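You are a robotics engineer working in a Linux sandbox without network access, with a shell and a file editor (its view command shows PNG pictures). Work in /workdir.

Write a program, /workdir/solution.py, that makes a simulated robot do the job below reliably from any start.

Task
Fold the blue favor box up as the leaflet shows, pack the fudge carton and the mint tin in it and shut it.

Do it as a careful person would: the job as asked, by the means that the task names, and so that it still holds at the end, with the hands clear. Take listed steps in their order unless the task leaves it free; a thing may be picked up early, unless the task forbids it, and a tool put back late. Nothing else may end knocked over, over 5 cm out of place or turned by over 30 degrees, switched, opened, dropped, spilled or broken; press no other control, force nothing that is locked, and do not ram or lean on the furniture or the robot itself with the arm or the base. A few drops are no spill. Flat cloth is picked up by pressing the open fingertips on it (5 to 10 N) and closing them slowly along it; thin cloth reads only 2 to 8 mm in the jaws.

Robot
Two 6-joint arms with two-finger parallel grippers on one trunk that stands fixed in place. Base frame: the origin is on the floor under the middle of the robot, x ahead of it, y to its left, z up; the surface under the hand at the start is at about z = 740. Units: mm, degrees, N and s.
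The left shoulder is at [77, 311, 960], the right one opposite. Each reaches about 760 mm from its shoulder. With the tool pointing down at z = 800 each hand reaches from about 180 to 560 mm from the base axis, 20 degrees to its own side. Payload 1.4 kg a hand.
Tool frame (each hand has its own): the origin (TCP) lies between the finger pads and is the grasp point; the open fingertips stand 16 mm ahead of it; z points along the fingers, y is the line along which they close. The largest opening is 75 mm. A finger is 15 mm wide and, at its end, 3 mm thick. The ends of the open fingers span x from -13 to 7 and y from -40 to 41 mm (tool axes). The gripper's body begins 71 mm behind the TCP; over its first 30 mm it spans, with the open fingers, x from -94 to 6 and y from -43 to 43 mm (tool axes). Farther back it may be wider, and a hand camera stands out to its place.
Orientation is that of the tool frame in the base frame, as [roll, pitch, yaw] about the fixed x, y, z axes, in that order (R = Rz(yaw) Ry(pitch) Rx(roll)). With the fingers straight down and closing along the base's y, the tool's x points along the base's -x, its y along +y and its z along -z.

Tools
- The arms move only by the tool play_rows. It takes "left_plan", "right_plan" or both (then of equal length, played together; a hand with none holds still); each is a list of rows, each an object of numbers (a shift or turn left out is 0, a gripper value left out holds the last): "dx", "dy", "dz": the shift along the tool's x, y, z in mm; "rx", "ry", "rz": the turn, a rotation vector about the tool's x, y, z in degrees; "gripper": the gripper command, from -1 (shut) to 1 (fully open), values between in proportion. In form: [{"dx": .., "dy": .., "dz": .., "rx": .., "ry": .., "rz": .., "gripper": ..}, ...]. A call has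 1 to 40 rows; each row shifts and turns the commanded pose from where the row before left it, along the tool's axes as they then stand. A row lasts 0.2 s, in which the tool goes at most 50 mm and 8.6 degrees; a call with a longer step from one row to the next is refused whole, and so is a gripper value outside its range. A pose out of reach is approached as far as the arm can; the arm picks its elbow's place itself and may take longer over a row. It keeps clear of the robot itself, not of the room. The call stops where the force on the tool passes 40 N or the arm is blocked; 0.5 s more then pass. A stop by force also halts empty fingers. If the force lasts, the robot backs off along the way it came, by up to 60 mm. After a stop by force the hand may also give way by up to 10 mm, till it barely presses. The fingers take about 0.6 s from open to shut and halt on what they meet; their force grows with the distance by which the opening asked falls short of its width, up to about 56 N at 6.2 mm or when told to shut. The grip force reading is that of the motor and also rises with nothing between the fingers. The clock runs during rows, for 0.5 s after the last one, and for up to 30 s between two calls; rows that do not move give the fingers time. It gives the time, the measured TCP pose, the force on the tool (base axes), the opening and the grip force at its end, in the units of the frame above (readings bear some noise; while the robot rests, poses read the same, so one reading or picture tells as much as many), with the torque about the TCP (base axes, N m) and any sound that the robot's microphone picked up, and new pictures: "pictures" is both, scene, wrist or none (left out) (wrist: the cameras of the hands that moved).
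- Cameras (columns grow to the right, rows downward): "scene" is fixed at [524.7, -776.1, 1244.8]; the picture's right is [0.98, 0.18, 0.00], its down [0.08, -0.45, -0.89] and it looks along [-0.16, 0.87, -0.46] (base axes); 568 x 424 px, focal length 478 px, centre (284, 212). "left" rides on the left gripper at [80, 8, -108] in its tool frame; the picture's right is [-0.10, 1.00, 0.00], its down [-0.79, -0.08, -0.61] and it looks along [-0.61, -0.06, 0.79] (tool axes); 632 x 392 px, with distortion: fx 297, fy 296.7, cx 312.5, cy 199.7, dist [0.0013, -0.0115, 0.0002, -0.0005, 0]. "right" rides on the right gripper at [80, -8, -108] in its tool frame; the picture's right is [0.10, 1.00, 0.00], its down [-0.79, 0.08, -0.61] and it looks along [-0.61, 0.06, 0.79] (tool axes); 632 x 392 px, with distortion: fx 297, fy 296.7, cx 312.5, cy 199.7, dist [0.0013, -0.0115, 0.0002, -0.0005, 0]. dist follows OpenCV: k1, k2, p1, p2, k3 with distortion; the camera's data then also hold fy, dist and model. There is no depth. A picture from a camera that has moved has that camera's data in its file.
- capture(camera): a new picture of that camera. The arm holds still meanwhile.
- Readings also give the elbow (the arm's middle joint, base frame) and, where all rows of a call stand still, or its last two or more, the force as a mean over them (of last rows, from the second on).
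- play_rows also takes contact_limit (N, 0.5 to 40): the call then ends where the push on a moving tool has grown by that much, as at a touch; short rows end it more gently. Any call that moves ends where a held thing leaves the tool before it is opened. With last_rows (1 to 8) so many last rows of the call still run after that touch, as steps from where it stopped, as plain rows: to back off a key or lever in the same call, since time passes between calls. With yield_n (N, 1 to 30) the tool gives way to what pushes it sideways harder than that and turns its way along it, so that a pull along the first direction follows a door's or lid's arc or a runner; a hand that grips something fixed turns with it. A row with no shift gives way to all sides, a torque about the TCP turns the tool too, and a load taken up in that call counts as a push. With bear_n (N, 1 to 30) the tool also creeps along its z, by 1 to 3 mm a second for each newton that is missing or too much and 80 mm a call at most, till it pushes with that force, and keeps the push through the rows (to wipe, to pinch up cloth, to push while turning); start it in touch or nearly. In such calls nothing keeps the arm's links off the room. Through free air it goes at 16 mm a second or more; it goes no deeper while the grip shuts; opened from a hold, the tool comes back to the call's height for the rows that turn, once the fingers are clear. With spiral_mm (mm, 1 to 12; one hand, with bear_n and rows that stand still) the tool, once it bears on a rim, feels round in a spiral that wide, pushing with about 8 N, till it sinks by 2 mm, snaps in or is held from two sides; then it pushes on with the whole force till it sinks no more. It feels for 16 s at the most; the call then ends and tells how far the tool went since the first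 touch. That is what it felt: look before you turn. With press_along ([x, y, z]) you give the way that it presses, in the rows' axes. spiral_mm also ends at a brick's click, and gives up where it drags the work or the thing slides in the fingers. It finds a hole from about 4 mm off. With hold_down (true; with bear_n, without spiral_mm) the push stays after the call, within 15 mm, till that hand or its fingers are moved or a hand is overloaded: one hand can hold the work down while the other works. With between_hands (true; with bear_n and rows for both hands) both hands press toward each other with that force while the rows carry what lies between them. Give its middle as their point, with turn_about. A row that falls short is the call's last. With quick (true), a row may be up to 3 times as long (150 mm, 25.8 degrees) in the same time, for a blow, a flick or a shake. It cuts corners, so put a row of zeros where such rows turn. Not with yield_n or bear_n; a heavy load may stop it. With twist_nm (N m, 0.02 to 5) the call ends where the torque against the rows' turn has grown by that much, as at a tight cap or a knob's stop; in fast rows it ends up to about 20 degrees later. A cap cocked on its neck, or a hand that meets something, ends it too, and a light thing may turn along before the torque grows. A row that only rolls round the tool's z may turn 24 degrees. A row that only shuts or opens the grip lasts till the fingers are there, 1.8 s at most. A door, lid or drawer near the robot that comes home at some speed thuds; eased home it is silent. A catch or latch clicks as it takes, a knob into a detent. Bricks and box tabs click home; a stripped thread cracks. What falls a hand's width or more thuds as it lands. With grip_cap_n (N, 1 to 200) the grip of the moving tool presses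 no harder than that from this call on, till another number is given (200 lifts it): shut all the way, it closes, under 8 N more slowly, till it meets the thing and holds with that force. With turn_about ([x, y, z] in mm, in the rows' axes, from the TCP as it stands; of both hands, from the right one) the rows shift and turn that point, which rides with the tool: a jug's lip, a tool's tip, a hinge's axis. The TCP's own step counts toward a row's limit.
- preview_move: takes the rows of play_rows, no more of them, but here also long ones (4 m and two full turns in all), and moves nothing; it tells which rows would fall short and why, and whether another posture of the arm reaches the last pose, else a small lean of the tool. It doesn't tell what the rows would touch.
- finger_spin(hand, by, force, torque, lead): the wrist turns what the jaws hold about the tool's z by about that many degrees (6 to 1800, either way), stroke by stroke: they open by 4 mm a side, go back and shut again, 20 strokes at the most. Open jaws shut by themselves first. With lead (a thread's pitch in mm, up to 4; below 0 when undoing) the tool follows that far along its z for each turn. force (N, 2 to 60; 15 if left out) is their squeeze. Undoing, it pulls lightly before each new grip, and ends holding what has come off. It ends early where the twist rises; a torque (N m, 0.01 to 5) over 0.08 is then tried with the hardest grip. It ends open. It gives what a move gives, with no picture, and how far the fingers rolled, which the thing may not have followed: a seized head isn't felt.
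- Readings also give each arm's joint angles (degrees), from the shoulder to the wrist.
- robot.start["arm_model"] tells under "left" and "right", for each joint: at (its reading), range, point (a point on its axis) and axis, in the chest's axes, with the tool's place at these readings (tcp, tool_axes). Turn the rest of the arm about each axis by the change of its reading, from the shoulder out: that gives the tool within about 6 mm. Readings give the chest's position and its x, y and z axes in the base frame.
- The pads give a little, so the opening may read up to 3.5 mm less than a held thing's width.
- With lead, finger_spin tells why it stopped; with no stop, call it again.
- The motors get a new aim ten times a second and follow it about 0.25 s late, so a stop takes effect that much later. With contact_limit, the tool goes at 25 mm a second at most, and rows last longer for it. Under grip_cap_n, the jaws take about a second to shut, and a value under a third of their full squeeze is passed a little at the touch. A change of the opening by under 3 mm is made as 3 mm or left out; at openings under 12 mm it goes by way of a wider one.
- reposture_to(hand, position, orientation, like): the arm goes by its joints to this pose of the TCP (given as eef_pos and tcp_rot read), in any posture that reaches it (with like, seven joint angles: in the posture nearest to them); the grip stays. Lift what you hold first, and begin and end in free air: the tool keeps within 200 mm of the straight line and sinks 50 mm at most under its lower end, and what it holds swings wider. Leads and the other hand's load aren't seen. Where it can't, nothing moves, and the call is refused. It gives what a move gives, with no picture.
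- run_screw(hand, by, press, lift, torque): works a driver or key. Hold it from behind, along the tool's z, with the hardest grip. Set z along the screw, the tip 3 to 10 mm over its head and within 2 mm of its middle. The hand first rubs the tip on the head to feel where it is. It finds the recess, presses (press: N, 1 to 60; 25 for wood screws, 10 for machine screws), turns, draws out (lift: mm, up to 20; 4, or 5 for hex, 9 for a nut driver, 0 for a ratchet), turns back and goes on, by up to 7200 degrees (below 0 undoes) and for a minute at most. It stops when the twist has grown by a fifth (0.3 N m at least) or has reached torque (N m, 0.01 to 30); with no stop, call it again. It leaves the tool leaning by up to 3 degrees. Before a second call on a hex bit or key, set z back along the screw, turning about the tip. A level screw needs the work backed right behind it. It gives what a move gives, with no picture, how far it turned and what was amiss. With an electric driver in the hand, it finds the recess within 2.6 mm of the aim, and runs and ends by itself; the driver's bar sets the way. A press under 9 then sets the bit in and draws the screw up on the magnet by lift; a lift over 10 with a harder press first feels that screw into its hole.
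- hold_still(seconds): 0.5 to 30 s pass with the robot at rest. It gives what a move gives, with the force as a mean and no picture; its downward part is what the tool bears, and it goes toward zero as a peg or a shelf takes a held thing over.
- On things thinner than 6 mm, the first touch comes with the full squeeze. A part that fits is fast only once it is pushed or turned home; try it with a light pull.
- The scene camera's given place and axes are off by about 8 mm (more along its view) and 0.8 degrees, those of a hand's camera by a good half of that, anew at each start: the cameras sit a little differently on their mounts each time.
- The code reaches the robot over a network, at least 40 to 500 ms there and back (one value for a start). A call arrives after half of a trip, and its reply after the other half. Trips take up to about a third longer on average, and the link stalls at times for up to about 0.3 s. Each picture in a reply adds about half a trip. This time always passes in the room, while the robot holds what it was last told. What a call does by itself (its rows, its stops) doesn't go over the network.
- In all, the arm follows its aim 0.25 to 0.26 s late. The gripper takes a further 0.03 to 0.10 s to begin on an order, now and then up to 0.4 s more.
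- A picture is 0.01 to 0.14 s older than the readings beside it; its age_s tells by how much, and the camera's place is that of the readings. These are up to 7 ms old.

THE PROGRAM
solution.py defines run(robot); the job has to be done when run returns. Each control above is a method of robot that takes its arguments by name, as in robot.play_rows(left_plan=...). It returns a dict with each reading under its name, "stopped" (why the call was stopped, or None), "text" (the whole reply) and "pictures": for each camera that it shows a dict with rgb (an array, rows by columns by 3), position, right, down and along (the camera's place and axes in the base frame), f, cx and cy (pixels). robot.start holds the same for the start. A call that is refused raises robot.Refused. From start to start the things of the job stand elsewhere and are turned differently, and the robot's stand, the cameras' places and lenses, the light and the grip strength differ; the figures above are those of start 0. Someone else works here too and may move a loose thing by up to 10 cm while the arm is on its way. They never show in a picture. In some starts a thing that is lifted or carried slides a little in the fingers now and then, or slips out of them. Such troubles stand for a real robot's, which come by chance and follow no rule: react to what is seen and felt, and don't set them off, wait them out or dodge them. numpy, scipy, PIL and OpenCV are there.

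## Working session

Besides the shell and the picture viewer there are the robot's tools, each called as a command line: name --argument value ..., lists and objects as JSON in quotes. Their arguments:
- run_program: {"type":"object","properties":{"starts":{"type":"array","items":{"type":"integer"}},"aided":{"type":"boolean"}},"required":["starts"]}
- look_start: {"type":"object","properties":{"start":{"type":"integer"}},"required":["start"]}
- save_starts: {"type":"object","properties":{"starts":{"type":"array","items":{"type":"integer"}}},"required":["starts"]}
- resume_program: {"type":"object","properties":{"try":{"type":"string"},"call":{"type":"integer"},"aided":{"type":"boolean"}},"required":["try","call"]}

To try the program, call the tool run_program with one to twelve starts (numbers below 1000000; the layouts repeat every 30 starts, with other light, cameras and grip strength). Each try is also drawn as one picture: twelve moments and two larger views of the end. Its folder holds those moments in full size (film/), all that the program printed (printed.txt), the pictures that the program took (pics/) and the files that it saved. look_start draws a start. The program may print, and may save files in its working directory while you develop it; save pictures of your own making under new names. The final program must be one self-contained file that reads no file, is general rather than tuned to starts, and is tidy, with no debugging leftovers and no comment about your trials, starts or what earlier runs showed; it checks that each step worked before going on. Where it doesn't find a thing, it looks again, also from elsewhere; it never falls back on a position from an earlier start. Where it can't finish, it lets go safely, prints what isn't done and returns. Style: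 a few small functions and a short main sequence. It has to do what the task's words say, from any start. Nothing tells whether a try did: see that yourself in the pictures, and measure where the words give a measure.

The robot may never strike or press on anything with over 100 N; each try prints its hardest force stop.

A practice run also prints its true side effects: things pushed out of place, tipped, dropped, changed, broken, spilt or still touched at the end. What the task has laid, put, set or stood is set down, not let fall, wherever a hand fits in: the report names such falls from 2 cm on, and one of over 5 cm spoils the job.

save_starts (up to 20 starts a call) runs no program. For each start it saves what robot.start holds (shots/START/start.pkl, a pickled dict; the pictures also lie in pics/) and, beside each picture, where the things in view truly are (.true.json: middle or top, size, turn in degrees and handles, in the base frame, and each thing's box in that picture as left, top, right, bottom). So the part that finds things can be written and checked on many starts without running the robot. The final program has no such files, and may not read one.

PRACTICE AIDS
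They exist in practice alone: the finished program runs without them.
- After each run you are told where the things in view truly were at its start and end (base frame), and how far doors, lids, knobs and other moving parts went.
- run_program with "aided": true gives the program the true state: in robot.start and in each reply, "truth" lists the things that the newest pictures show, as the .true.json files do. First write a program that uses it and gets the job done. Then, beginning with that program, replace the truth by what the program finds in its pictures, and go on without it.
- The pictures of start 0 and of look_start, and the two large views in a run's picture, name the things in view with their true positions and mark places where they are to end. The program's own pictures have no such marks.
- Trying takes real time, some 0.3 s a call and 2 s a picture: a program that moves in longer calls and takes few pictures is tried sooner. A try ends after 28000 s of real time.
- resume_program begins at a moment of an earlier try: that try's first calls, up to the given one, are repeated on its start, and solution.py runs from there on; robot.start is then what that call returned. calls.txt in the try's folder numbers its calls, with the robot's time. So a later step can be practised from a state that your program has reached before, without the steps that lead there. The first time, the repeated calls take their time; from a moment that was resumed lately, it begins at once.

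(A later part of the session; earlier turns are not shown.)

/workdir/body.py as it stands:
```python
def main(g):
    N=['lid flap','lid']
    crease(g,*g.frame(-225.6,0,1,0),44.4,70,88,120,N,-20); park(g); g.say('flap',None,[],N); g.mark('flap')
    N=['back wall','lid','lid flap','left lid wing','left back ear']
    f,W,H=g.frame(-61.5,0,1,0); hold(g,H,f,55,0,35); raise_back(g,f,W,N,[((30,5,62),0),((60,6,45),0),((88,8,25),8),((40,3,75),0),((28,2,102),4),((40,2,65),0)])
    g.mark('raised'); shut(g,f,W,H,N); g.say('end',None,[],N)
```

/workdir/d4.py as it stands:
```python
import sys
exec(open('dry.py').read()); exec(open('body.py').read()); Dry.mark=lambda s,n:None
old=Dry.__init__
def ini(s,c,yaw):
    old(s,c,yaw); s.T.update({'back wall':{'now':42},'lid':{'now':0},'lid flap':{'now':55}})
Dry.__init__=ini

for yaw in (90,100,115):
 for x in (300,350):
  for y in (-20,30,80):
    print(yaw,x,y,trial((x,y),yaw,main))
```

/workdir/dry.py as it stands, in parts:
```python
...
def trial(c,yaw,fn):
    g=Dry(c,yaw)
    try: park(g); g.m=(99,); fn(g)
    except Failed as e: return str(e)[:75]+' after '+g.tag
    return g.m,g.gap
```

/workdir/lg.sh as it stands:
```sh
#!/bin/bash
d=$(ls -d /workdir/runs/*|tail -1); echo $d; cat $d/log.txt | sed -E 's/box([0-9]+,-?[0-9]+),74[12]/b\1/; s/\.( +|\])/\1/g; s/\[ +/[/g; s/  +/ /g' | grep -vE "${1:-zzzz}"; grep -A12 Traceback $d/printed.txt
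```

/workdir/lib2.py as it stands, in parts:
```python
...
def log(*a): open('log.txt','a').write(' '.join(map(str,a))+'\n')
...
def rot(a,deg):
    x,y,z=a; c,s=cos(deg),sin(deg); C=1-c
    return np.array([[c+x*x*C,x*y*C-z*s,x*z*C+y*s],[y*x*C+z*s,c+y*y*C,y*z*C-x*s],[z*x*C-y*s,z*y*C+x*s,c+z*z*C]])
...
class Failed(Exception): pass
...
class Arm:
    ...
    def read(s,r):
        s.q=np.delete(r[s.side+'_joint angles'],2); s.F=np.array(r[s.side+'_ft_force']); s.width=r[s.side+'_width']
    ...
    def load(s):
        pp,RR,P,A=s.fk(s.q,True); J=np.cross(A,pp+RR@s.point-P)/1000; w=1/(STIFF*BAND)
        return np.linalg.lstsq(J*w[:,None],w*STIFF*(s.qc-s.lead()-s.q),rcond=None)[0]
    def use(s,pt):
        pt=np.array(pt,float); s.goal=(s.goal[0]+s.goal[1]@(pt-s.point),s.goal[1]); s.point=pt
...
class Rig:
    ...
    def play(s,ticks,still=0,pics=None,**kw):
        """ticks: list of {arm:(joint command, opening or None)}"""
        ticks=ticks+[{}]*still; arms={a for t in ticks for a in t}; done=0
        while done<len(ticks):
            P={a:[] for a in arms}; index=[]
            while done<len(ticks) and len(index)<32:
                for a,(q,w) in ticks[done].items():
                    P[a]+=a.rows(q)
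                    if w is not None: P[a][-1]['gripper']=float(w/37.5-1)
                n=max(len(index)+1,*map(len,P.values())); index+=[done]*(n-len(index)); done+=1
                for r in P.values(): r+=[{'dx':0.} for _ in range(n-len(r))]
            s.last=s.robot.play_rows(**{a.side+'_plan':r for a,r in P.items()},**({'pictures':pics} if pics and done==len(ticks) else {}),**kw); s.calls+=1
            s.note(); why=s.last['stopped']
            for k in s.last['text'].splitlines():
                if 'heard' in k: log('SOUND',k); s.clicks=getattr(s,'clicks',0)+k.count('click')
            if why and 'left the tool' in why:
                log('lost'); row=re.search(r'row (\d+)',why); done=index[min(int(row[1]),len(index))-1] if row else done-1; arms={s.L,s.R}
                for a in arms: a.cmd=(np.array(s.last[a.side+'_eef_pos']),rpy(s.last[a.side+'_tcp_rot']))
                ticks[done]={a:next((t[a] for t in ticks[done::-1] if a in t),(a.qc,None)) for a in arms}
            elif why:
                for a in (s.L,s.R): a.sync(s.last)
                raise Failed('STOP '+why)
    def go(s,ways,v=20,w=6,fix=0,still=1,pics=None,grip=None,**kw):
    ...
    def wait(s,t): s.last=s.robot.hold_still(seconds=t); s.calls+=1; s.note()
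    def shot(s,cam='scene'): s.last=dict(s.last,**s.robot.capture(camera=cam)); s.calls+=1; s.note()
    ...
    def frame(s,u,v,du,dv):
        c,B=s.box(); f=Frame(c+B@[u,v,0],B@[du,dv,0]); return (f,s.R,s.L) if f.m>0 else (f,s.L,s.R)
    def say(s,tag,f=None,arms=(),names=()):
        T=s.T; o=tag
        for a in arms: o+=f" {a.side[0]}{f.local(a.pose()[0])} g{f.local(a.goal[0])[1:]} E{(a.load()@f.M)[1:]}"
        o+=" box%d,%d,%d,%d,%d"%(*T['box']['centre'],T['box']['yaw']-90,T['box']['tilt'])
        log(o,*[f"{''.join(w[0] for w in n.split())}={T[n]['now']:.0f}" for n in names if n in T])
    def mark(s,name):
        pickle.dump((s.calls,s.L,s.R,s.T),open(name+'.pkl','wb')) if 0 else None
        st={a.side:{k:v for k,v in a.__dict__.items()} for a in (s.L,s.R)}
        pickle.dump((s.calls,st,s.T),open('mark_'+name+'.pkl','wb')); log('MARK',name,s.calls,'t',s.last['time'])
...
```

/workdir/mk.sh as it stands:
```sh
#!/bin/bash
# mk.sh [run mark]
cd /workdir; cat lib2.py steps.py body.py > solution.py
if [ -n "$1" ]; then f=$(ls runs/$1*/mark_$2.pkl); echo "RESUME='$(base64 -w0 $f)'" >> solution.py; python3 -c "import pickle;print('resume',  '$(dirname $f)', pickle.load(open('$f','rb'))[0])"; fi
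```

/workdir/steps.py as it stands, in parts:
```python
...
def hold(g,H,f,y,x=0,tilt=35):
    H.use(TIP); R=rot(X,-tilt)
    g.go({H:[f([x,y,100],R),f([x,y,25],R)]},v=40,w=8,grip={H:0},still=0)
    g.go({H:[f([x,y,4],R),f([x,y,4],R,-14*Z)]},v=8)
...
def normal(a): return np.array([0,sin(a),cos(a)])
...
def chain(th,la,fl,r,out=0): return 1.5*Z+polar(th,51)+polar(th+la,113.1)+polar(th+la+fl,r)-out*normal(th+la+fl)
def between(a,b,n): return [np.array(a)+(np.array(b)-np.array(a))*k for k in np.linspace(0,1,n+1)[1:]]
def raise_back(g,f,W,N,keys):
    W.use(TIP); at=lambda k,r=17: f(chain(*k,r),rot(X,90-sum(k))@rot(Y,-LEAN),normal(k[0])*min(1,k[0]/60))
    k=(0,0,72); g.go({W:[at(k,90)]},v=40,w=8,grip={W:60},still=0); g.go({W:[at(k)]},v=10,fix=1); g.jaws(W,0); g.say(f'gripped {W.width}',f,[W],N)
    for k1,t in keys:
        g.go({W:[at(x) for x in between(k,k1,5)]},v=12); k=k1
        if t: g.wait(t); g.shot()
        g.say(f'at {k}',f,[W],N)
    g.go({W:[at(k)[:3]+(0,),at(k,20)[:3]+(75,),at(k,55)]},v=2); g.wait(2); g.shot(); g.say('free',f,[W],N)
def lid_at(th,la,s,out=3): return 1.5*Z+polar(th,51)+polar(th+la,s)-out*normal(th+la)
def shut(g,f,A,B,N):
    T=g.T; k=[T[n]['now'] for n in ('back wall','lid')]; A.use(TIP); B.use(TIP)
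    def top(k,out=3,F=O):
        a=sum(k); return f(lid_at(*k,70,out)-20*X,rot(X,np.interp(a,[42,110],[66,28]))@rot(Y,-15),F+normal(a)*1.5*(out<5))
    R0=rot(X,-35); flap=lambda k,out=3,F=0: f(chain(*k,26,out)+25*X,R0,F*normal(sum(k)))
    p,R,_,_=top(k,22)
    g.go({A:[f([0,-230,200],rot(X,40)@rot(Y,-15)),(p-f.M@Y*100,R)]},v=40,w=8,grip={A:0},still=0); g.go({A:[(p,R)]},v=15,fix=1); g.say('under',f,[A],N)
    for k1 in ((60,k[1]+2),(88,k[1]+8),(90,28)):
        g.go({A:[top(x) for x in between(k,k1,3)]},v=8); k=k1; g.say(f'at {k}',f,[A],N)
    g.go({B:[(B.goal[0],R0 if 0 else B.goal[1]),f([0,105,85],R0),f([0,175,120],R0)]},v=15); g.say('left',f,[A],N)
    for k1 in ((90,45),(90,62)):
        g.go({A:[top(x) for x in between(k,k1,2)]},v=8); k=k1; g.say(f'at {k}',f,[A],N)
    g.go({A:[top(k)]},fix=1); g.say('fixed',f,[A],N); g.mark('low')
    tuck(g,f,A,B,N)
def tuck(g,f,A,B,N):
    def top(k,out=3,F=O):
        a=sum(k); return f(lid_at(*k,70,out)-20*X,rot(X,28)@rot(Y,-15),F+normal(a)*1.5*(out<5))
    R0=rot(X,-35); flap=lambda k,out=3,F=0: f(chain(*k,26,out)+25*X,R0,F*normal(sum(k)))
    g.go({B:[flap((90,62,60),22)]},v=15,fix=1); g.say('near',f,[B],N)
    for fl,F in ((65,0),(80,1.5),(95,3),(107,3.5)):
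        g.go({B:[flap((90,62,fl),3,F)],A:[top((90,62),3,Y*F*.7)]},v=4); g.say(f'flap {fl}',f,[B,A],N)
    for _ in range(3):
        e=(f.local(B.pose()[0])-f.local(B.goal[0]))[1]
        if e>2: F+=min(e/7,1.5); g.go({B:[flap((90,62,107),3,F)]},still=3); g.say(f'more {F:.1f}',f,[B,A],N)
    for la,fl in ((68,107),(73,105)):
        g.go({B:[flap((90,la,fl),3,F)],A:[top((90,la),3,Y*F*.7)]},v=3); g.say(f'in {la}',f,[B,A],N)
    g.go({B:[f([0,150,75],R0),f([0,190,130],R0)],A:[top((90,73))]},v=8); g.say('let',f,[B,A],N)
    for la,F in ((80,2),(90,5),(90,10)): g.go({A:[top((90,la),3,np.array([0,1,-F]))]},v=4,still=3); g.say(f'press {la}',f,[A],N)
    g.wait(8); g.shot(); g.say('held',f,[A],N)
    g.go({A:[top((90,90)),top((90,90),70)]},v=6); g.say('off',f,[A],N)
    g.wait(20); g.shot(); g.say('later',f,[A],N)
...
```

resume_program --try "runs/054_start0" --call 262 --aided true

```text
start 0: the program ran to its end; ended at 744 s after 68 calls; force stops 0; side effects: fv box flap is still touched; picture: runs/056_start0/film.png
truly, at the start (base frame, mm): blue favor box middle [403.0, -22.0, 741.0], turned 106.0 degrees; fudge carton middle [449.0, 230.0, 749.0], turned -125.0 degrees; blue favor box inside top [401.0, -22.0, 743.0], turned 106.0 degrees; mint tin middle [407.0, -253.0, 749.0], turned -165.0 degrees; blue favor box left lid wing middle [264.0, -165.0, 741.0], turned to 0.0 degrees (shut 90.0, open 0.0); blue favor box left back ear middle [349.0, -153.0, 741.0], turned to 0.0 degrees (shut 90.0, open 0.0); blue favor box lid middle [240.0, -67.0, 741.0], turned to -0.0 degrees (shut 90.0, open 0.0); blue favor box back wall middle [319.0, -45.0, 741.0], turned to -0.0 degrees (shut 90.0, open 0.0); blue favor box left side middle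 [433.0, -130.0, 741.0], turned to -0.0 degrees (shut 90.0, open 0.0); blue favor box lid flap middle [165.0, -88.0, 741.0], turned to -0.0 degrees (shut 90.0, open 0.0); blue favor box right lid wing middle [210.0, 29.0, 741.0], turned to 0.0 degrees (shut 90.0, open 0.0); blue favor box left front ear middle [517.0, -106.0, 741.0], turned to -0.0 degrees (shut 90.0, open 0.0); blue favor box right back ear middle [289.0, 63.0, 741.0], turned to 0.0 degrees (shut 90.0, open 0.0); blue favor box front wall middle [487.0, 1.0, 741.0], turned to -0.0 degrees (shut 90.0, open 0.0); blue favor box right side middle [373.0, 86.0, 741.0], turned to -0.0 degrees (shut 90.0, open 0.0); blue favor box wall top middle [515.0, 9.0, 741.0], turned to -0.0 degrees (shut 90.0, open 0.0)
truly, at the end (base frame, mm): blue favor box middle [331.0, 187.0, 741.0], turned -176.0 degrees; fudge carton middle [424.0, 274.0, 749.0], turned 177.0 degrees; blue favor box inside top [331.0, 185.0, 743.0], turned -176.0 degrees; blue favor box lid flap middle [342.0, 24.0, 885.0], turned to 56.8 degrees (shut 90.0, open 0.0); blue favor box lid middle [340.0, 55.0, 822.0], turned to 1.2 degrees (shut 90.0, open 0.0); blue favor box right lid wing middle [259.0, 61.0, 837.0], turned to 94.5 degrees (shut 90.0, open 0.0); blue favor box wall top middle [327.0, 245.0, 793.0], turned to 84.8 degrees (shut 90.0, open 0.0); blue favor box left lid wing middle [419.0, 72.0, 837.0], turned to 96.0 degrees (shut 90.0, open 0.0); blue favor box right back ear middle [277.0, 123.0, 767.0], turned to 87.0 degrees (shut 90.0, open 0.0); blue favor box back wall middle [337.0, 108.0, 761.0], turned to 48.2 degrees (shut 90.0, open 0.0); blue favor box inner wall middle [328.0, 242.0, 768.0], turned to 94.3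 degrees (shut 90.0, open 0.0); blue favor box front wall middle [327.0, 249.0, 767.0], turned to 89.5 degrees (shut 90.0, open 0.0); blue favor box left back ear middle [394.0, 131.0, 768.0], turned to 87.0 degrees (shut 90.0, open 0.0); blue favor box left side middle [418.0, 193.0, 767.0], turned to 88.9 degrees (shut 90.0, open 0.0)
truly, parts that move: blue favor box left lid wing turns from 90 (shut) to 0 (open) degrees: 0 at the start, 0 to 96.2 on the way, 96 at the end; blue favor box left back ear turns from 90 (shut) to 0 (open) degrees: 0 at the start, 0 to 90 on the way, 87 at the end; blue favor box lid turns from 90 (shut) to 0 (open) degrees: -0 at the start, -0 to 12.3 on the way, 1.2 at the end; blue favor box back wall turns from 90 (shut) to 0 (open) degrees: -0 at the start, -0.1 to 90.5 on the way, 48.2 at the end; blue favor box left side turns from 90 (shut) to 0 (open) degrees: -0 at the start, -0 to 91.4 on the way, 88.9 at the end; blue favor box lid flap turns from 90 (shut) to 0 (open) degrees: -0 at the start, -0 to 98.3 on the way, 56.8 at the end; blue favor box right lid wing turns from 90 (shut) to 0 (open) degrees: 0 at the start, 0 to 94.6 on the way, 94.5 at the end; blue favor box left front ear turns from 90 (shut) to 0 (open) degrees: -0 at the start, -0 to 89.6 on the way, 89.6 at the end
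```

```bash
cd /workdir && ./lg.sh
```

```text
/workdir/runs/056_start0
in r[8 -41 -3] g[-42 0] E[8 -4] b337,32,-259,0 lf=-0 l=0
nip r[8 -36 21] g[-35 24] E[9 1] b337,32,-259,0 lf=28 l=0
off r[9 -70 27] g[-74 25] E[-1 -2] b337,32,-259,0 lf=9 l=0
in r[7 -45 -3] g[-42 0] E[7 -4] b337,32,-259,0 lf=9 l=0
push 25 r[6 -41 6] g[-40 8] E[7 1] b337,32,-259,0 lf=18 l=0
push 39 r[7 -39 12] g[-35 15] E[6 1] b337,32,-259,0 lf=25 l=0
push 52 r[6 -35 18] g[-27 20] E[6 1] b337,32,-259,0 lf=34 l=0
push 66 r[6 -29 25] g[-18 23] E[5 -1] b337,32,-259,0 lf=47 l=0
push 80 r[6 -17 32] g[-8 26] E[5 -3] b337,32,-259,0 lf=68 l=0
more 0.0 86 r[6 -2 34] g[-2 26] E[3 -5] b337,32,-259,0 lf=90 l=0
more 0.5 88 r[6 -1 34] g[-2 26] E[3 -6] b337,32,-259,0 lf=92 l=0
held r[7 0 35] g[-2 26] E[3 -6] b337,32,-259,0 lf=94 l=0
back r[3 -47 88] g[-44 90] E[1 -0] b337,32,-259,0 lf=54 l=0
flap b337,31,-259,0 lf=54 l=0
MARK flap 283 t 617.8
gripped 2.1 r[9 -175 19] g[-169 18] E[1 0] b341,30,-260,0 bw=-0 l=0 lf=72 llw=96 lbe=87
at (30, 5, 62) r[6 -138 112] g[-135 109] E[1 8] box340,31,743,-261,1 bw=21 l=12 lf=62 llw=96 lbe=87
at (60, 6, 45) r[4 -69 169] g[-65 165] E[2 8] box340,31,743,-261,1 bw=52 l=11 lf=44 llw=96 lbe=87
at (88, 8, 25) r[5 -4 187] g[19 180] E[7 20] box341,31,743,-261,1 bw=78 l=7 lf=30 llw=96 lbe=89
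at (40, 3, 75) r[4 -124 123] g[-114 126] E[9 34] b341,31,-261,0 bw=35 l=2 lf=74 llw=96 lbe=87
at (28, 2, 102) r[5 -137 89] g[-132 95] E[10 25] b342,31,-261,0 bw=24 l=1 lf=98 llw=96 lbe=87
at (40, 2, 65) r[9 -128 126] g[-118 126] E[6 38] b342,30,-260,0 bw=37 l=1 lf=63 llw=96 lbe=87
free r[8 -130 165] g[-107 163] E[10 36] b342,31,-261,0 bw=37 l=1 lf=57 llw=96 lbe=87
MARK raised 302 t 665.3
under r[-15 -120 56] g[-110 57] E[12 -5] b342,31,-261,0 bw=37 l=1 lf=57 llw=96 lbe=87
at (60, 2.6) r[-19 -73 114] g[-60 106] E[21 -13] b342,31,-261,0 bw=58 l=2 lf=57 llw=96 lbe=87
at (88, 8.6) r[-16 -11 130] g[3 122] E[22 -24] b342,31,-261,0 bw=82 l=6 lf=57 llw=96 lbe=89
at (90, 28) r[-14 16 125] g[30 116] E[18 -25] b342,31,-261,0 bw=90 l=12 lf=57 llw=96 lbe=90
left r[-11 19 126] g[30 116] E[17 -24] b336,123,-267,1 bw=57 l=2 lf=57 llw=96 lbe=87
at (90, 45) r[-12 38 117] g[47 104] E[16 -23] b333,149,-268,0 bw=54 l=2 lf=57 llw=96 lbe=87
at (90, 62) r[-11 50 101] g[60 88] E[16 -24] b332,165,-267,0 bw=52 l=2 lf=57 llw=96 lbe=87
fixed r[-19 46 85] g[60 88] E[13 -20] b332,166,-267,0 bw=49 l=1 lf=57 llw=96 lbe=87
MARK low 313 t 689.4
near l[29 132 114] g[134 110] E[-1 -1] b332,166,-267,0 bw=49 l=1 lf=57 llw=96 lbe=87
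flap 65 l[27 121 95] g[122 92] E[-0 -1] r[-19 47 86] g[60 88] E[13 -20] b332,167,-267,0 bw=49 l=1 lf=57 llw=96 lbe=87
flap 80 l[26 116 87] g[118 87] E[-0 -1] r[-17 51 87] g[60 88] E[13 -18] b331,171,-267,0 bw=49 l=1 lf=57 llw=96 lbe=87
flap 95 l[28 108 84] g[113 83] E[-1 -1] r[-18 53 87] g[60 88] E[12 -17] b331,173,-267,0 bw=49 l=1 lf=57 llw=96 lbe=87
flap 107 l[30 101 84] g[108 81] E[-2 -0] r[-17 53 87] g[60 88] E[13 -17] b331,173,-267,0 bw=49 l=1 lf=57 llw=96 lbe=87
in 68 l[34 101 76] g[110 69] E[-1 -0] r[-29 51 68] g[64 82] E[12 -16] b331,177,-267,0 bw=45 l=1 lf=57 llw=96 lbe=87
in 73 l[31 99 69] g[112 60] E[-1 -1] r[-28 53 63] g[66 76] E[12 -17] b331,179,-266,0 bw=45 l=1 lf=57 llw=96 lbe=87
let l[2 190 132] g[190 130] E[-2 -3] r[-29 49 61] g[66 76] E[11 -18] b331,179,-266,0 bw=44 l=1 lf=57 llw=96 lbe=87
press 80 r[-37 45 45] g[68 68] E[11 -18] b331,179,-266,0 bw=44 l=1 lf=57 llw=96 lbe=87
press 90 r[-48 37 22] g[70 56] E[9 -17] b331,179,-266,0 bw=44 l=1 lf=57 llw=96 lbe=87
press 90 r[-56 27 7] g[70 56] E[7 -16] b331,179,-266,0 bw=44 l=1 lf=57 llw=96 lbe=87
held r[-58 26 5] g[70 56] E[7 -15] b331,179,-266,0 bw=44 l=1 lf=57 llw=96 lbe=87
off r[-4 55 151] g[70 122] E[16 -22] b331,187,-266,0 bw=48 l=1 lf=57 llw=96 lbe=87
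later r[-2 56 155] g[70 122] E[17 -23] b331,187,-266,0 bw=48 l=1 lf=57 llw=96 lbe=87
end b331,187,-266,0 bw=48 l=1 lf=57 llw=96 lbe=87
```

```bash
cd /workdir && python3 - <<'E'
import pickle,numpy as np
np.set_printoptions(precision=1,suppress=True,linewidth=200)
st,L=pickle.load(open('runs/056_start0/log.pkl','rb'))
for i,l in enumerate(L[26:46],26):
    r=l['r']; q=np.delete(r['right_joint angles'],2)
    print(i,'q',q,'qc-q',l['qc'][1]-q,'F',np.array(r['right_ft_force']), r['text'].splitlines()[0][:150])
E
```

```text
26 q [  8.6  19.6 141.5 -13.3  72.4  11.3] qc-q [-0.3  0.4 -0.5  2.6  2.6 -1.5] F [-3.5 -0.6  1.8] time: 627.4
27 q [  8.4  19.6 141.4 -12.9  74.1  11.1] qc-q [-0.1  0.4 -0.4  2.2  0.9 -1.3] F [-5.7 -0.3  2.1] time: 629.0
28 q [ 29.2   5.3 129.   17.  104.1  18.6] qc-q [ 1.3 -1.1 -1.3  2.2  2.7 -0.5] F [ 2.1 -0.8 -5.2] time: 631.8
29 q [ 46.5  13.4 105.9  43.1 121.2  31.4] qc-q [ 1.5  2.4 -2.4  2.2  2.8  0. ] F [-0.6 -5.5 -3.7] time: 634.6
30 q [ 56.3  28.2  82.7  62.6 128.6  41.8] qc-q [  3.9   9.3 -11.8   8.9   3.9   3.8] F [-2.9 -7.2 -4.4] time: 636.8
31 q [ 56.4  28.3  82.4  62.7 128.7  42. ] qc-q [  3.8   9.2 -11.5   8.8   3.8   3.6] F [-2.5 -7.3 -4. ] time: 645.4
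32 q [ 56.4  28.3  82.4  62.7 128.7  42. ] qc-q [  3.8   9.2 -11.5   8.8   3.8   3.6] F [-2.5 -7.3 -4. ] taken
33 q [ 39.5  11.6 120.4  27.5 121.3  23.5] qc-q [ 4.1  2.5 -4.2  5.8  4.3  1.2] F [ 3.7  6.  -1.3] time: 649.3
34 q [ 42.7  21.5 120.3  24.5 132.5  23.6] qc-q [ 3.9  5.1 -6.2  7.6  8.8  2.6] F [-5.1 -1.9  0.5] time: 651.1
35 q [ 42.8  21.5 120.2  24.4 132.7  23.6] qc-q [ 3.8  5.1 -6.1  7.7  8.6  2.6] F [-3.6 -1.8  0.1] time: 655.7
36 q [ 42.8  21.5 120.2  24.4 132.7  23.6] qc-q [ 3.8  5.1 -6.1  7.7  8.6  2.6] F [-3.6 -1.8  0.1] taken
37 q [ 33.5   6.5 124.3  22.4 110.2  20.5] qc-q [ 4.6  1.2 -2.6  4.7  4.5  1.2] F [3.  4.2 0.2] time: 657.7
38 q [ 34.4   3.5 118.6  31.8 112.2  19.3] qc-q [ 5.9  2.5 -5.6  6.2  6.7  4.8] F [ 1.3 -0.9 -3.9] time: 662.7
39 q [ 34.4   3.5 118.5  31.8 112.2  19.3] qc-q [ 5.9  2.5 -5.5  6.2  6.7  4.8] F [ 1.7 -0.5 -3.6] time: 665.3
40 q [ 34.4   3.5 118.5  31.8 112.2  19.3] qc-q [ 5.9  2.5 -5.5  6.2  6.7  4.8] F [ 1.7 -0.5 -3.6] taken
41 q [-18.8  55.2  98.8  59.5  24.6 -38.6] qc-q [ 1.3 -6.4  5.7 -7.3  0.2  6.5] F [-3.5  3.5  0.8] time: 668.6
42 q [ -3.7  41.4 124.8  10.2  19.9   0.7] qc-q [ 2.6 -6.1  4.7 -6.2  5.8  6. ] F [ 4.  -3.  -3.8] time: 670.9
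43 q [ -3.6  39.9 126.    6.8  19.8   2.6] qc-q [ 3.1 -6.1  4.5 -5.8  5.9  5.7] F [ 3.7 -2.5 -3.7] time: 671.9
44 q [  7.3  19.2 133.9   1.9  32.   21.1] qc-q [ 4.9 -4.3  1.9  0.8  7.   4.4] F [ 5.1 -1.5 -3.1] time: 675.0
45 q [ 26.   10.1 128.2   9.8  58.2  33. ] qc-q [ 5.3  2.3 -3.3  2.9  6.5  3.5] F [-4.5 -3.6  0.8] time: 677.8
```

View /workdir/runs/056_start0/film.png

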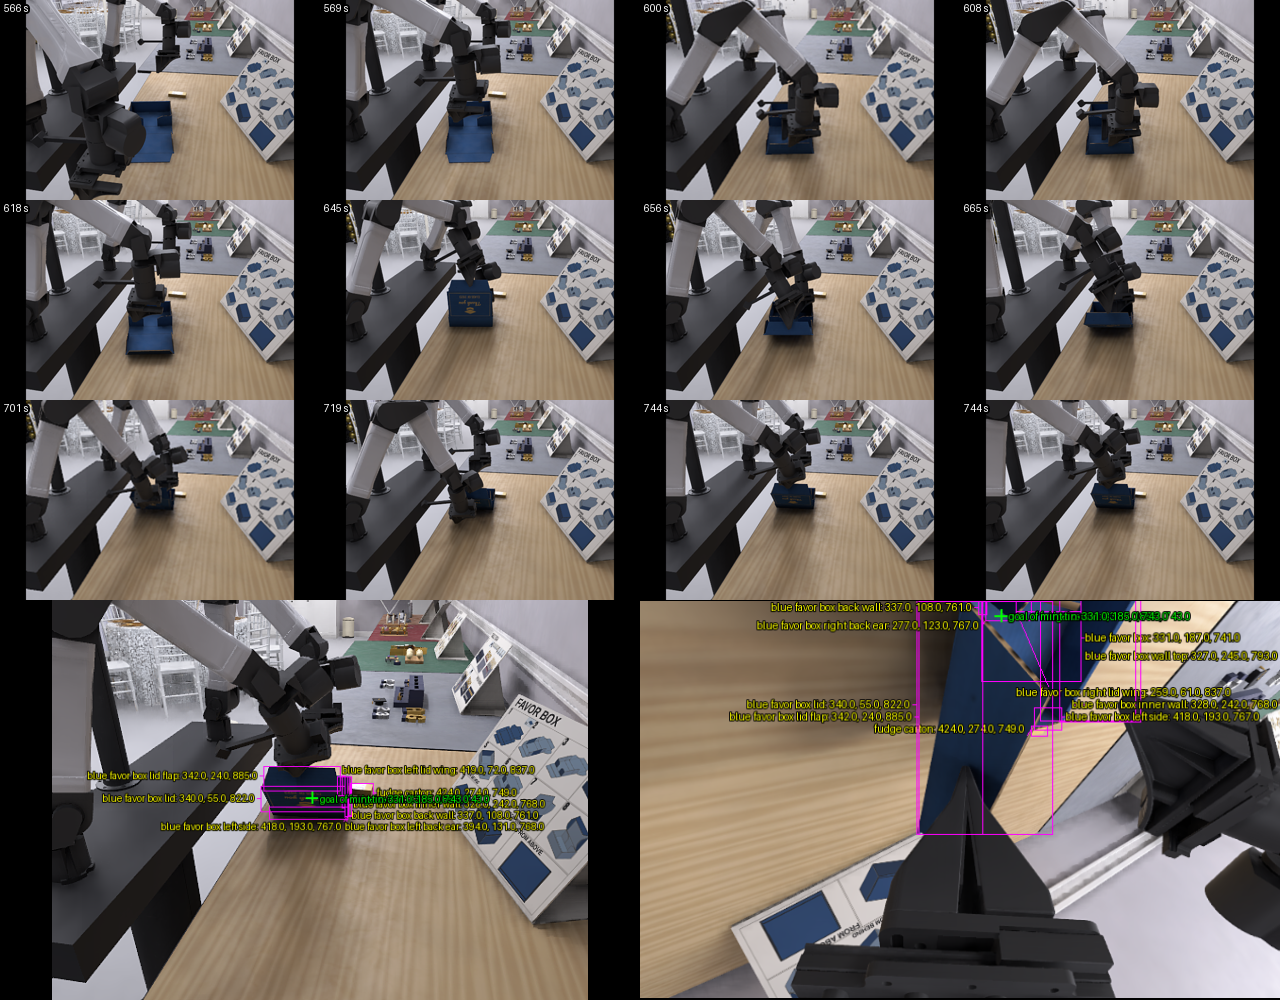

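```bash
cd /workdir && python3 - <<'E'
import pickle,numpy as np
np.set_printoptions(precision=1,suppress=True,linewidth=200)
st,L=pickle.load(open('runs/056_start0/log.pkl','rb'))
print(L[30]['r']['text'][:1800]); print([k for k in L[30]['r']])
E
sed -n 290,296p runs/056_start0/calls.txt | cut -c1-300
```

```text
time: 636.8
left_eef_pos: [343.0, 31.6, 758.9]
left_tcp_rot: [-144.9, 4.0, -169.9]
left_ft_force: [-1.5, 0.0, 22.0]
left_wrist_torque: [1.12, -0.66, 0.28]
left_width: 0.0
left_gripper_force: 42.9
left_joint angles: [29.3, 35.5, 0.0, 125.2, -7.2, 65.9, 43.9]
left_elbow: [211.0, 215.0, 1175.0]
right_eef_pos: [342.3, -22.3, 937.0]
right_tcp_rot: [-153.6, 29.9, -160.6]
right_ft_force: [-2.9, -7.2, -4.4]
right_wrist_torque: [0.12, 0.03, -0.11]
right_width: 2.1
right_gripper_force: 55.9
right_joint angles: [56.3, 28.2, 0.0, 82.7, 62.6, 128.6, 41.8]
right_elbow: [139.9, -180.1, 1192.9]
right hand out of reach, approached as far as the arm can: row 8 (row 8: the arm would meet the other arm; short by 4.0 mm and 0.0 degrees)
right joints allow a turn about the tool's z of: [70.0, 0.0]
chest position: [-0.3, -0.0, 959.9]
chest axes: [[1.0, 0.0, 0.0003], [0.0, 1.0, 0.0001], [-0.0003, -0.0001, 1.0]]
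['stopped', 'text', 'time', 'left_eef_pos', 'left_tcp_rot', 'left_ft_force', 'left_wrist_torque', 'left_width', 'left_gripper_force', 'left_joint angles', 'left_elbow', 'right_eef_pos', 'right_tcp_rot', 'right_ft_force', 'right_wrist_torque', 'right_width', 'right_gripper_force', 'right_joint angles', 'right_elbow', 'right hand out of reach, approached as far as the arm can', "right joints allow a turn about the tool's z of", 'chest position', 'chest axes', 'truth', 'pictures']
290 631.8 s play_rows
291 634.6 s play_rows
292 636.8 s play_rows
293 645.4 s hold_still
294 645.5 s capture
295 649.3 s play_rows
296 651.1 s play_rows
```

```bash
cd /workdir
python3 - <<'E'
s=open('lib2.py').read()
s=s.replace("            if why and 'left the tool' in why:","            for k in s.last['text'].splitlines():\n                if 'out of reach' in k: raise Failed(k)\n            if why and 'left the tool' in why:")
open('lib2.py','w').write(s)
s=open('steps.py').read()
a=s.index('def shut'); b=s.index('def tuck')
s=s[:a]+'''def on_lid(f,k,s=80,out=3,F=O):
    a=sum(k); return f(lid_at(*k,s,out)-20*X,rot(X,np.interp(a,[36,110],[70,28]))@rot(Y,-15),F+normal(a)*(out<5)*np.interp(a,[50,105],[1,160/s]))
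def set_lid(g,f,A,N):
    k=[g.T[n]['now'] for n in ('back wall','lid')]; A.use(TIP); p,R,_,_=on_lid(f,k,80,22)
    g.go({A:[f([0,-230,200],rot(X,40)@rot(Y,-15)),(p-f.M@Y*100,R)]},v=40,w=8,grip={A:0},still=0); g.go({A:[(p,R)]},v=15,fix=1); g.say('under',f,[A],N)
    for k1 in ((60,k[1]+2),(88,k[1]+8),(90,25),(90,42)):
        g.go({A:[on_lid(f,x) for x in between(k,k1,3)]},v=8); k=k1; g.say(f'at {k}',f,[A],N)
    g.wait(6); g.shot(); g.say('held',f,[A],N)
    g.go({A:[on_lid(f,x,80,5) for x in between(k,(48,20),5)]+[on_lid(f,(48,20),80,40)]},v=10); g.say('off',f,[A],N)
def shut(g,f,A,B,N):
    k=[g.T[n]['now'] for n in ('back wall','lid')]; A.use(TIP); B.use(TIP); R0=rot(X,-50)
    g.go({B:[f([0,190,120],R0),f([0,150,32],R0)]},v=30,w=8,grip={B:0},still=0); g.go({B:[f([0,127,32],R0)],A:[on_lid(f,k,95,15)]},v=10,fix=1); g.say('stop',f,[B,A],N)
    s=95
    for k1,s1 in (((70,k[1]+4),92),((88,k[1]+10),88),((90,42),82),((90,55),78)):
        g.go({A:[on_lid(f,x[:2],x[2]) for x in between((*k,s),(*k1,s1),3)]},v=8); k,s=k1,s1; g.say(f'at {k}',f,[A],N)
    g.go({B:[f([0,175,60],R0),f([0,185,120],rot(X,-35))]},v=15); g.say('left',f,[A],N)
    g.go({A:[on_lid(f,(90,62),76)]},v=6); g.say('low',f,[A],N); g.mark('low')
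'''+s[b:]
s=s.replace("""    def top(k,out=3,F=O):
        a=sum(k); return f(lid_at(*k,70,out)-20*X,rot(X,28)@rot(Y,-15),F+normal(a)*1.5*(out<5))
""","    top=lambda k,out=3,F=O: on_lid(f,k,76,out,F)\n")
open('steps.py','w').write(s)
open('body.py','w').write('''def main(g):
    N=['back wall','lid','lid flap','left lid wing','left back ear']
    f,W,H=g.frame(-61.5,0,1,0); hold(g,H,f,55,0,35); raise_back(g,f,W,N,[((30,5,62),0),((55,6,52),0),((75,6,40),6),((40,2,60),0)])
    g.mark('raised'); set_lid(g,f,W,N); g.go({H:[H.goal,f([0,120,100],rot(X,-35))]},v=12); g.say('free',f,[],N); g.mark('set')
    f,W,H=g.frame(-61.5,0,1,0); shut(g,f,W,H,N); tuck(g,f,W,H,N); g.say('end',None,[],N)
''')
E
python3 d4.py | grep '^100' ; ./mk.sh 056 flap
```

```text
100 300 -20 ((16, 'right', 4, 'free'), (43, 'flap 107'))
100 300 30 ((19, 'right', 4, 'at (55, 6, 52)'), (42, 'flap 107'))
100 300 80 ((10, 'right', 4, 'at (55, 6, 52)'), (42, 'in 68'))
100 350 -20 ((14, 'right', 4, 'free'), (44, 'flap 107'))
100 350 30 ((21, 'right', 5, 'free'), (42, 'in 68'))
100 350 80 ((11, 'right', 4, 'at (55, 6, 52)'), (42, 'flap 107'))
resume runs/056_start0 283
```

resume_program --try "runs/056_start0" --call 283 --aided true

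```text
start 0: the program ran to its end; ended at 756 s after 52 calls; force stops 0; side effects: fv box lid is still touched; picture: runs/057_start0/film.png
truly, at the start (base frame, mm): blue favor box middle [403.0, -22.0, 741.0], turned 106.0 degrees; fudge carton middle [449.0, 230.0, 749.0], turned -125.0 degrees; blue favor box inside top [401.0, -22.0, 743.0], turned 106.0 degrees; mint tin middle [407.0, -253.0, 749.0], turned -165.0 degrees; blue favor box left lid wing middle [264.0, -165.0, 741.0], turned to 0.0 degrees (shut 90.0, open 0.0); blue favor box left back ear middle [349.0, -153.0, 741.0], turned to 0.0 degrees (shut 90.0, open 0.0); blue favor box lid middle [240.0, -67.0, 741.0], turned to -0.0 degrees (shut 90.0, open 0.0); blue favor box back wall middle [319.0, -45.0, 741.0], turned to -0.0 degrees (shut 90.0, open 0.0); blue favor box left side middle [433.0, -130.0, 741.0], turned to -0.0 degrees (shut 90.0, open 0.0); blue favor box lid flap middle [165.0, -88.0, 741.0], turned to -0.0 degrees (shut 90.0, open 0.0); blue favor box right lid wing middle [210.0, 29.0, 741.0], turned to 0.0 degrees (shut 90.0, open 0.0); blue favor box left front ear middle [517.0, -106.0, 741.0], turned to -0.0 degrees (shut 90.0, open 0.0); blue favor box right back ear middle [289.0, 63.0, 741.0], turned to 0.0 degrees (shut 90.0, open 0.0); blue favor box front wall middle [487.0, 1.0, 741.0], turned to -0.0 degrees (shut 90.0, open 0.0); blue favor box right side middle [373.0, 86.0, 741.0], turned to -0.0 degrees (shut 90.0, open 0.0); blue favor box wall top middle [515.0, 9.0, 741.0], turned to -0.0 degrees (shut 90.0, open 0.0)
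truly, at the end (base frame, mm): blue favor box middle [326.0, 187.0, 741.0], turned -179.0 degrees; fudge carton middle [424.0, 273.0, 749.0], turned 177.0 degrees; blue favor box inside top [326.0, 185.0, 743.0], turned -179.0 degrees; blue favor box lid flap middle [329.0, 47.0, 896.0], turned to 54.8 degrees (shut 90.0, open 0.0); blue favor box lid middle [328.0, 63.0, 827.0], turned to 19.4 degrees (shut 90.0, open 0.0); blue favor box right lid wing middle [248.0, 76.0, 838.0], turned to 94.5 degrees (shut 90.0, open 0.0); blue favor box left lid wing middle [408.0, 80.0, 838.0], turned to 96.1 degrees (shut 90.0, open 0.0); blue favor box wall top middle [324.0, 246.0, 793.0], turned to 85.2 degrees (shut 90.0, open 0.0); blue favor box right back ear middle [269.0, 126.0, 767.0], turned to 86.6 degrees (shut 90.0, open 0.0); blue favor box left back ear middle [385.0, 129.0, 767.0], turned to 86.8 degrees (shut 90.0, open 0.0); blue favor box inner wall middle [324.0, 242.0, 768.0], turned to 93.9 degrees (shut 90.0, open 0.0); blue favor box back wall middle [327.0, 107.0, 759.0], turned to 43.6 degrees (shut 90.0, open 0.0); blue favor box front wall middle [324.0, 249.0, 767.0], turned to 89.5 degrees (shut 90.0, open 0.0); blue favor box left side middle [413.0, 189.0, 767.0], turned to 89.0 degrees (shut 90.0, open 0.0)
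truly, parts that move: blue favor box left lid wing turns from 90 (shut) to 0 (open) degrees: 0 at the start, 0 to 96.2 on the way, 96.1 at the end; blue favor box left back ear turns from 90 (shut) to 0 (open) degrees: 0 at the start, 0 to 90.1 on the way, 86.8 at the end; blue favor box lid turns from 90 (shut) to 0 (open) degrees: -0 at the start, -0 to 46.7 on the way, 19.4 at the end; blue favor box back wall turns from 90 (shut) to 0 (open) degrees: -0 at the start, -0.1 to 90.5 on the way, 43.6 at the end; blue favor box left side turns from 90 (shut) to 0 (open) degrees: -0 at the start, -0 to 91.4 on the way, 89 at the end; blue favor box lid flap turns from 90 (shut) to 0 (open) degrees: -0 at the start, -0 to 94.3 on the way, 54.8 at the end; blue favor box right lid wing turns from 90 (shut) to 0 (open) degrees: 0 at the start, 0 to 94.6 on the way, 94.5 at the end; blue favor box left front ear turns from 90 (shut) to 0 (open) degrees: -0 at the start, -0 to -0 on the way, -0 at the end
```

```bash
cd /workdir && ./lg.sh
```

```text
/workdir/runs/057_start0
gripped 2.1 r[9 -176 20] g[-169 18] E[1 1] b341,30,-260,0 bw=-0 l=0 lf=72 llw=96 lbe=87
at (30, 5, 62) r[6 -139 112] g[-135 109] E[2 7] box341,30,743,-260,1 bw=21 l=12 lf=62 llw=96 lbe=87
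at (55, 6, 52) r[5 -79 164] g[-77 158] E[2 7] box341,30,743,-260,1 bw=48 l=11 lf=50 llw=96 lbe=87
at (75, 6, 40) r[4 -24 184] g[-22 177] E[2 4] box342,30,743,-260,1 bw=70 l=8 lf=39 llw=96 lbe=88
at (40, 2, 60) r[6 -119 134] g[-120 127] E[1 4] b341,31,-261,0 bw=39 l=3 lf=58 llw=96 lbe=87
free r[7 -113 170] g[-112 164] E[2 4] b341,31,-261,0 bw=33 l=0 lf=55 llw=96 lbe=87
MARK raised 298 t 653.5
under r[-14 -120 57] g[-121 56] E[-3 -0] b341,31,-261,0 bw=33 l=0 lf=55 llw=96 lbe=87
at (60, 2.5) r[-9 -63 125] g[-65 115] E[-0 -1] b341,32,-261,0 bw=62 l=4 lf=55 llw=96 lbe=88
at (88, 8.5) r[-15 8 142] g[4 132] E[2 -2] b341,32,-261,0 bw=89 l=6 lf=55 llw=96 lbe=90
at (90, 25) r[-13 30 136] g[31 126] E[5 -6] b341,32,-261,0 bw=90 l=18 lf=55 llw=96 lbe=90
at (90, 42) r[-17 36 125] g[51 114] E[11 -13] b341,32,-262,0 bw=90 l=24 lf=55 llw=96 lbe=90
held r[-17 36 126] g[51 114] E[11 -12] b341,32,-262,0 bw=90 l=24 lf=54 llw=96 lbe=90
off r[-14 -101 103] g[-101 99] E[0 -1] b341,32,-262,0 bw=47 l=10 lf=54 llw=96 lbe=87
free b341,32,-261,0 bw=47 l=10 lf=54 llw=96 lbe=87
MARK set 309 t 685.0
stop l[2 126 35] g[127 32] E[0 -0] r[-18 -98 113] g[-99 110] E[-0 -1] b341,32,-261,0 bw=47 l=10 lf=54 llw=96 lbe=87
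at (70, 14.3) r[-14 -29 151] g[-30 141] E[5 -4] box342,31,744,-261,2 bw=70 l=12 lf=54 llw=96 lbe=88
at (88, 20.3) r[-13 26 147] g[23 137] E[3 -4] box336,23,762,-267,20 bw=79 l=14 lf=54 llw=96 lbe=89
at (90, 42) r[-19 49 123] g[53 115] E[5 -6] box329,24,757,88,15 bw=90 l=28 lf=54 llw=96 lbe=90
at (90, 55) r[-21 55 105] g[62 100] E[5 -6] box327,26,752,86,10 bw=90 l=47 lf=54 llw=96 lbe=90
left r[-20 56 102] g[62 100] E[3 -4] b331,119,88,0 bw=58 l=22 lf=54 llw=96 lbe=87
low r[-21 60 92] g[66 91] E[4 -5] b331,123,89,0 bw=58 l=22 lf=54 llw=96 lbe=87
MARK low 318 t 702.2
near l[26 133 111] g[134 110] E[0 -0] b330,126,89,0 bw=57 l=22 lf=54 llw=96 lbe=87
flap 65 l[24 124 94] g[122 92] E[-1 -1] r[-21 61 92] g[66 91] E[2 -3] b330,128,90,0 bw=56 l=22 lf=54 llw=96 lbe=87
flap 80 l[26 116 89] g[118 87] E[-0 -1] r[-21 62 92] g[66 91] E[3 -2] b330,130,-270,0 bw=56 l=22 lf=54 llw=96 lbe=87
flap 95 l[26 109 83] g[113 83] E[-1 -0] r[-20 67 94] g[66 91] E[2 0] b329,134,-269,0 bw=56 l=22 lf=54 llw=96 lbe=87
flap 107 l[28 100 86] g[108 81] E[-0 1] r[-19 67 94] g[66 91] E[2 0] b329,136,-269,0 bw=55 l=22 lf=54 llw=96 lbe=87
in 68 l[33 103 77] g[110 69] E[-2 0] r[-19 71 89] g[69 84] E[2 -1] b328,138,-268,0 bw=56 l=22 lf=54 llw=96 lbe=87
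in 73 l[31 100 72] g[112 60] E[-2 -2] r[-17 73 84] g[72 78] E[3 -2] b328,142,-268,0 bw=55 l=21 lf=54 llw=96 lbe=87
let l[2 190 131] g[190 130] E[-1 -1] r[-17 71 81] g[72 78] E[1 -2] b328,144,-267,0 bw=54 l=21 lf=54 llw=96 lbe=87
press 80 r[-20 70 73] g[74 69] E[3 -6] b328,144,-267,0 bw=48 l=28 lf=55 llw=96 lbe=87
press 90 r[-35 55 37] g[76 56] E[2 -3] b326,187,-269,0 bw=41 l=19 lf=55 llw=96 lbe=87
press 90 r[-43 45 21] g[76 56] E[0 -3] b326,187,-269,0 bw=41 l=19 lf=55 llw=96 lbe=87
held r[-43 44 21] g[76 56] E[0 -3] b326,187,-269,0 bw=41 l=19 lf=55 llw=96 lbe=87
off r[-9 71 130] g[76 122] E[1 -0] b326,187,-269,0 bw=43 l=19 lf=55 llw=96 lbe=87
later r[-7 73 134] g[76 122] E[2 -1] b326,187,-269,0 bw=44 l=19 lf=55 llw=96 lbe=87
end b326,187,-269,0 bw=44 l=19 lf=55 llw=96 lbe=87
```

```bash
cd /workdir
cat >> steps.py <<'E'
def shut2(g,f,A,B,N):
    k=np.array([g.T[n]['now'] for n in ('back wall','lid','lid flap')]+[0,0]); A.use(TIP); B.use(TIP)
    def at(k,out=4.5):
        a=sum(k[:3]); return f(chain(*k[:3],np.interp(a,[110,260],[31,25]),out),rot(X,np.interp(a,[110,260],[0,-35]))@rot(Y,np.interp(a,[110,260],[-28,-8])),np.r_[0,k[3:]])
    back=lambda y,F=0: f([0,y,40],rot(X,45),F*Y)
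    g.go({A:[f([0,-230,150],rot(X,45)),f([0,-200,40],rot(X,70))]},v=40,w=8,grip={A:0},still=0)
    p,R,_,_=at(k,14); g.go({B:[f([0,100,210],rot(X,-20)@rot(Y,-28)),(p+f.M@[0,0,45],R)]},v=30,w=8,grip={B:0},still=0); g.go({B:[(p,R)]},v=10,fix=1); g.say('behind',f,[B],N)
    for k1 in ((58,k[1]+6,k[2]+12,1,-1.5),(70,22,76,1.5,-2.6),(80,32,80,1.2,-3),(84,44,78,.3,-2.6)):
        g.go({B:[at(x) for x in between(k,k1,3)]},v=8); k=k1; g.say(f'at {k[:3]}',f,[B],N)
    g.go({A:[back(-40)]},v=20,w=8,still=0); g.go({A:[back(-8)]},v=6,fix=1); g.say('backstop',f,[A],N); g.mark('low')
    for k1,F in (((90,52,84,-2,-2.2),3.5),((90,58,98,-3.3,-2),4.5),((90,63,107,-4,-1.5),5),((90,68,107,-4,-1.2),5),((90,73,105,-4,-1.2),5)):
        g.go({B:[at(x) for x in between(k,k1,2)],A:[back(-4,F)]},v=4); k=k1; g.say(f'at {k[:3]}',f,[B,A],N)
    p,R,_,_=at(k); g.go({B:[(p+f.M@[0,25,8],R)],A:[back(-4,2)]},v=4); g.say('let',f,[B,A],N)
    g.go({B:[f([0,150,110],rot(X,-25)),f([0,95,115],rot(X,-20))]},v=15); g.say('over',f,[B,A],N)
    g.go({B:[f([0,95,54],rot(X,-20)),f([0,95,54],rot(X,-20),-10*Z)]},v=6); g.say('press',f,[B,A],N)
    g.wait(8); g.shot(); g.say('held',f,[B,A],N)
    g.go({A:[back(-30),f([0,-130,150],rot(X,35))]},v=15); g.go({B:[f([0,95,54],rot(X,-20)),f([0,150,130],rot(X,-20))]},v=8); g.say('off',f,[B,A],N)
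    g.wait(20); g.shot(); g.say('later',f,[B,A],N)
E
cat > body.py <<'E'
def main(g):
    N=['back wall','lid','lid flap']
    f,W,H=g.frame(-61.5,0,1,0); shut2(g,f,W,H,N); g.say('end',None,[],N)
E
sed -i "s/{'now':0}/{'now':10}/" d4.py; python3 d4.py | grep '^100' ; ./mk.sh 057 set
```

```text
100 300 -20 IK right [ 345. -278.  780.] 15 [-21.  68.  80.  84.  36. -60.] after 
100 300 30 IK left [ 330. -141.  943.] 46 [ 63.  62.  14.  84. 117.  71.] after 
100 300 80 ((12, 'left', 4, ''), (84, 'over'))
100 350 -20 IK right [ 401. -307.  890.] 21 [-17.  46.  70.  84.  51. -36.] after 
100 350 30 IK left [ 380. -141.  943.] 30 [ 59.  66.  14.  84. 116.  65.] after 
100 350 80 ((7, 'left', 4, ''), (84, 'at (90, 63, 107)'))
resume runs/057_start0 309
```

```bash
cd /workdir && python3 - <<'E'
s=open('steps.py').read()
s=s.replace("[110,260],[0,-35]))@rot(Y,np.interp(a,[110,260],[-28,-8]))","[110,260],[-8,-35]))@rot(Y,np.interp(a,[110,260],[-35,-8]))")
s=s.replace("f([0,100,210],rot(X,-20)@rot(Y,-28)),(p+f.M@[0,0,45],R)]","f([0,100,200],rot(X,-20)@rot(Y,-28)),(p+f.M@[0,50,30],R),(p+f.M@[0,0,24],R)]")
s=s.replace("f([0,-230,150],rot(X,45)),f([0,-200,40],rot(X,70))","f([0,-170,100],rot(X,50)@rot(Y,-15)),f([0,-130,35],rot(X,65)@rot(Y,-15))")
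open('steps.py','w').write(s)
E
cat > d5.py <<'E'
import sys
exec(open('d4.py').read().split('for yaw')[0])
print(trial((float(sys.argv[1]),float(sys.argv[2])),float(sys.argv[3]),main))
E
python3 d5.py 341 32 99; ./mk.sh 057 set
```

```text
((22, 'right', 5, ''), (85, 'at (90, 63, 107)'))
resume runs/057_start0 309
```

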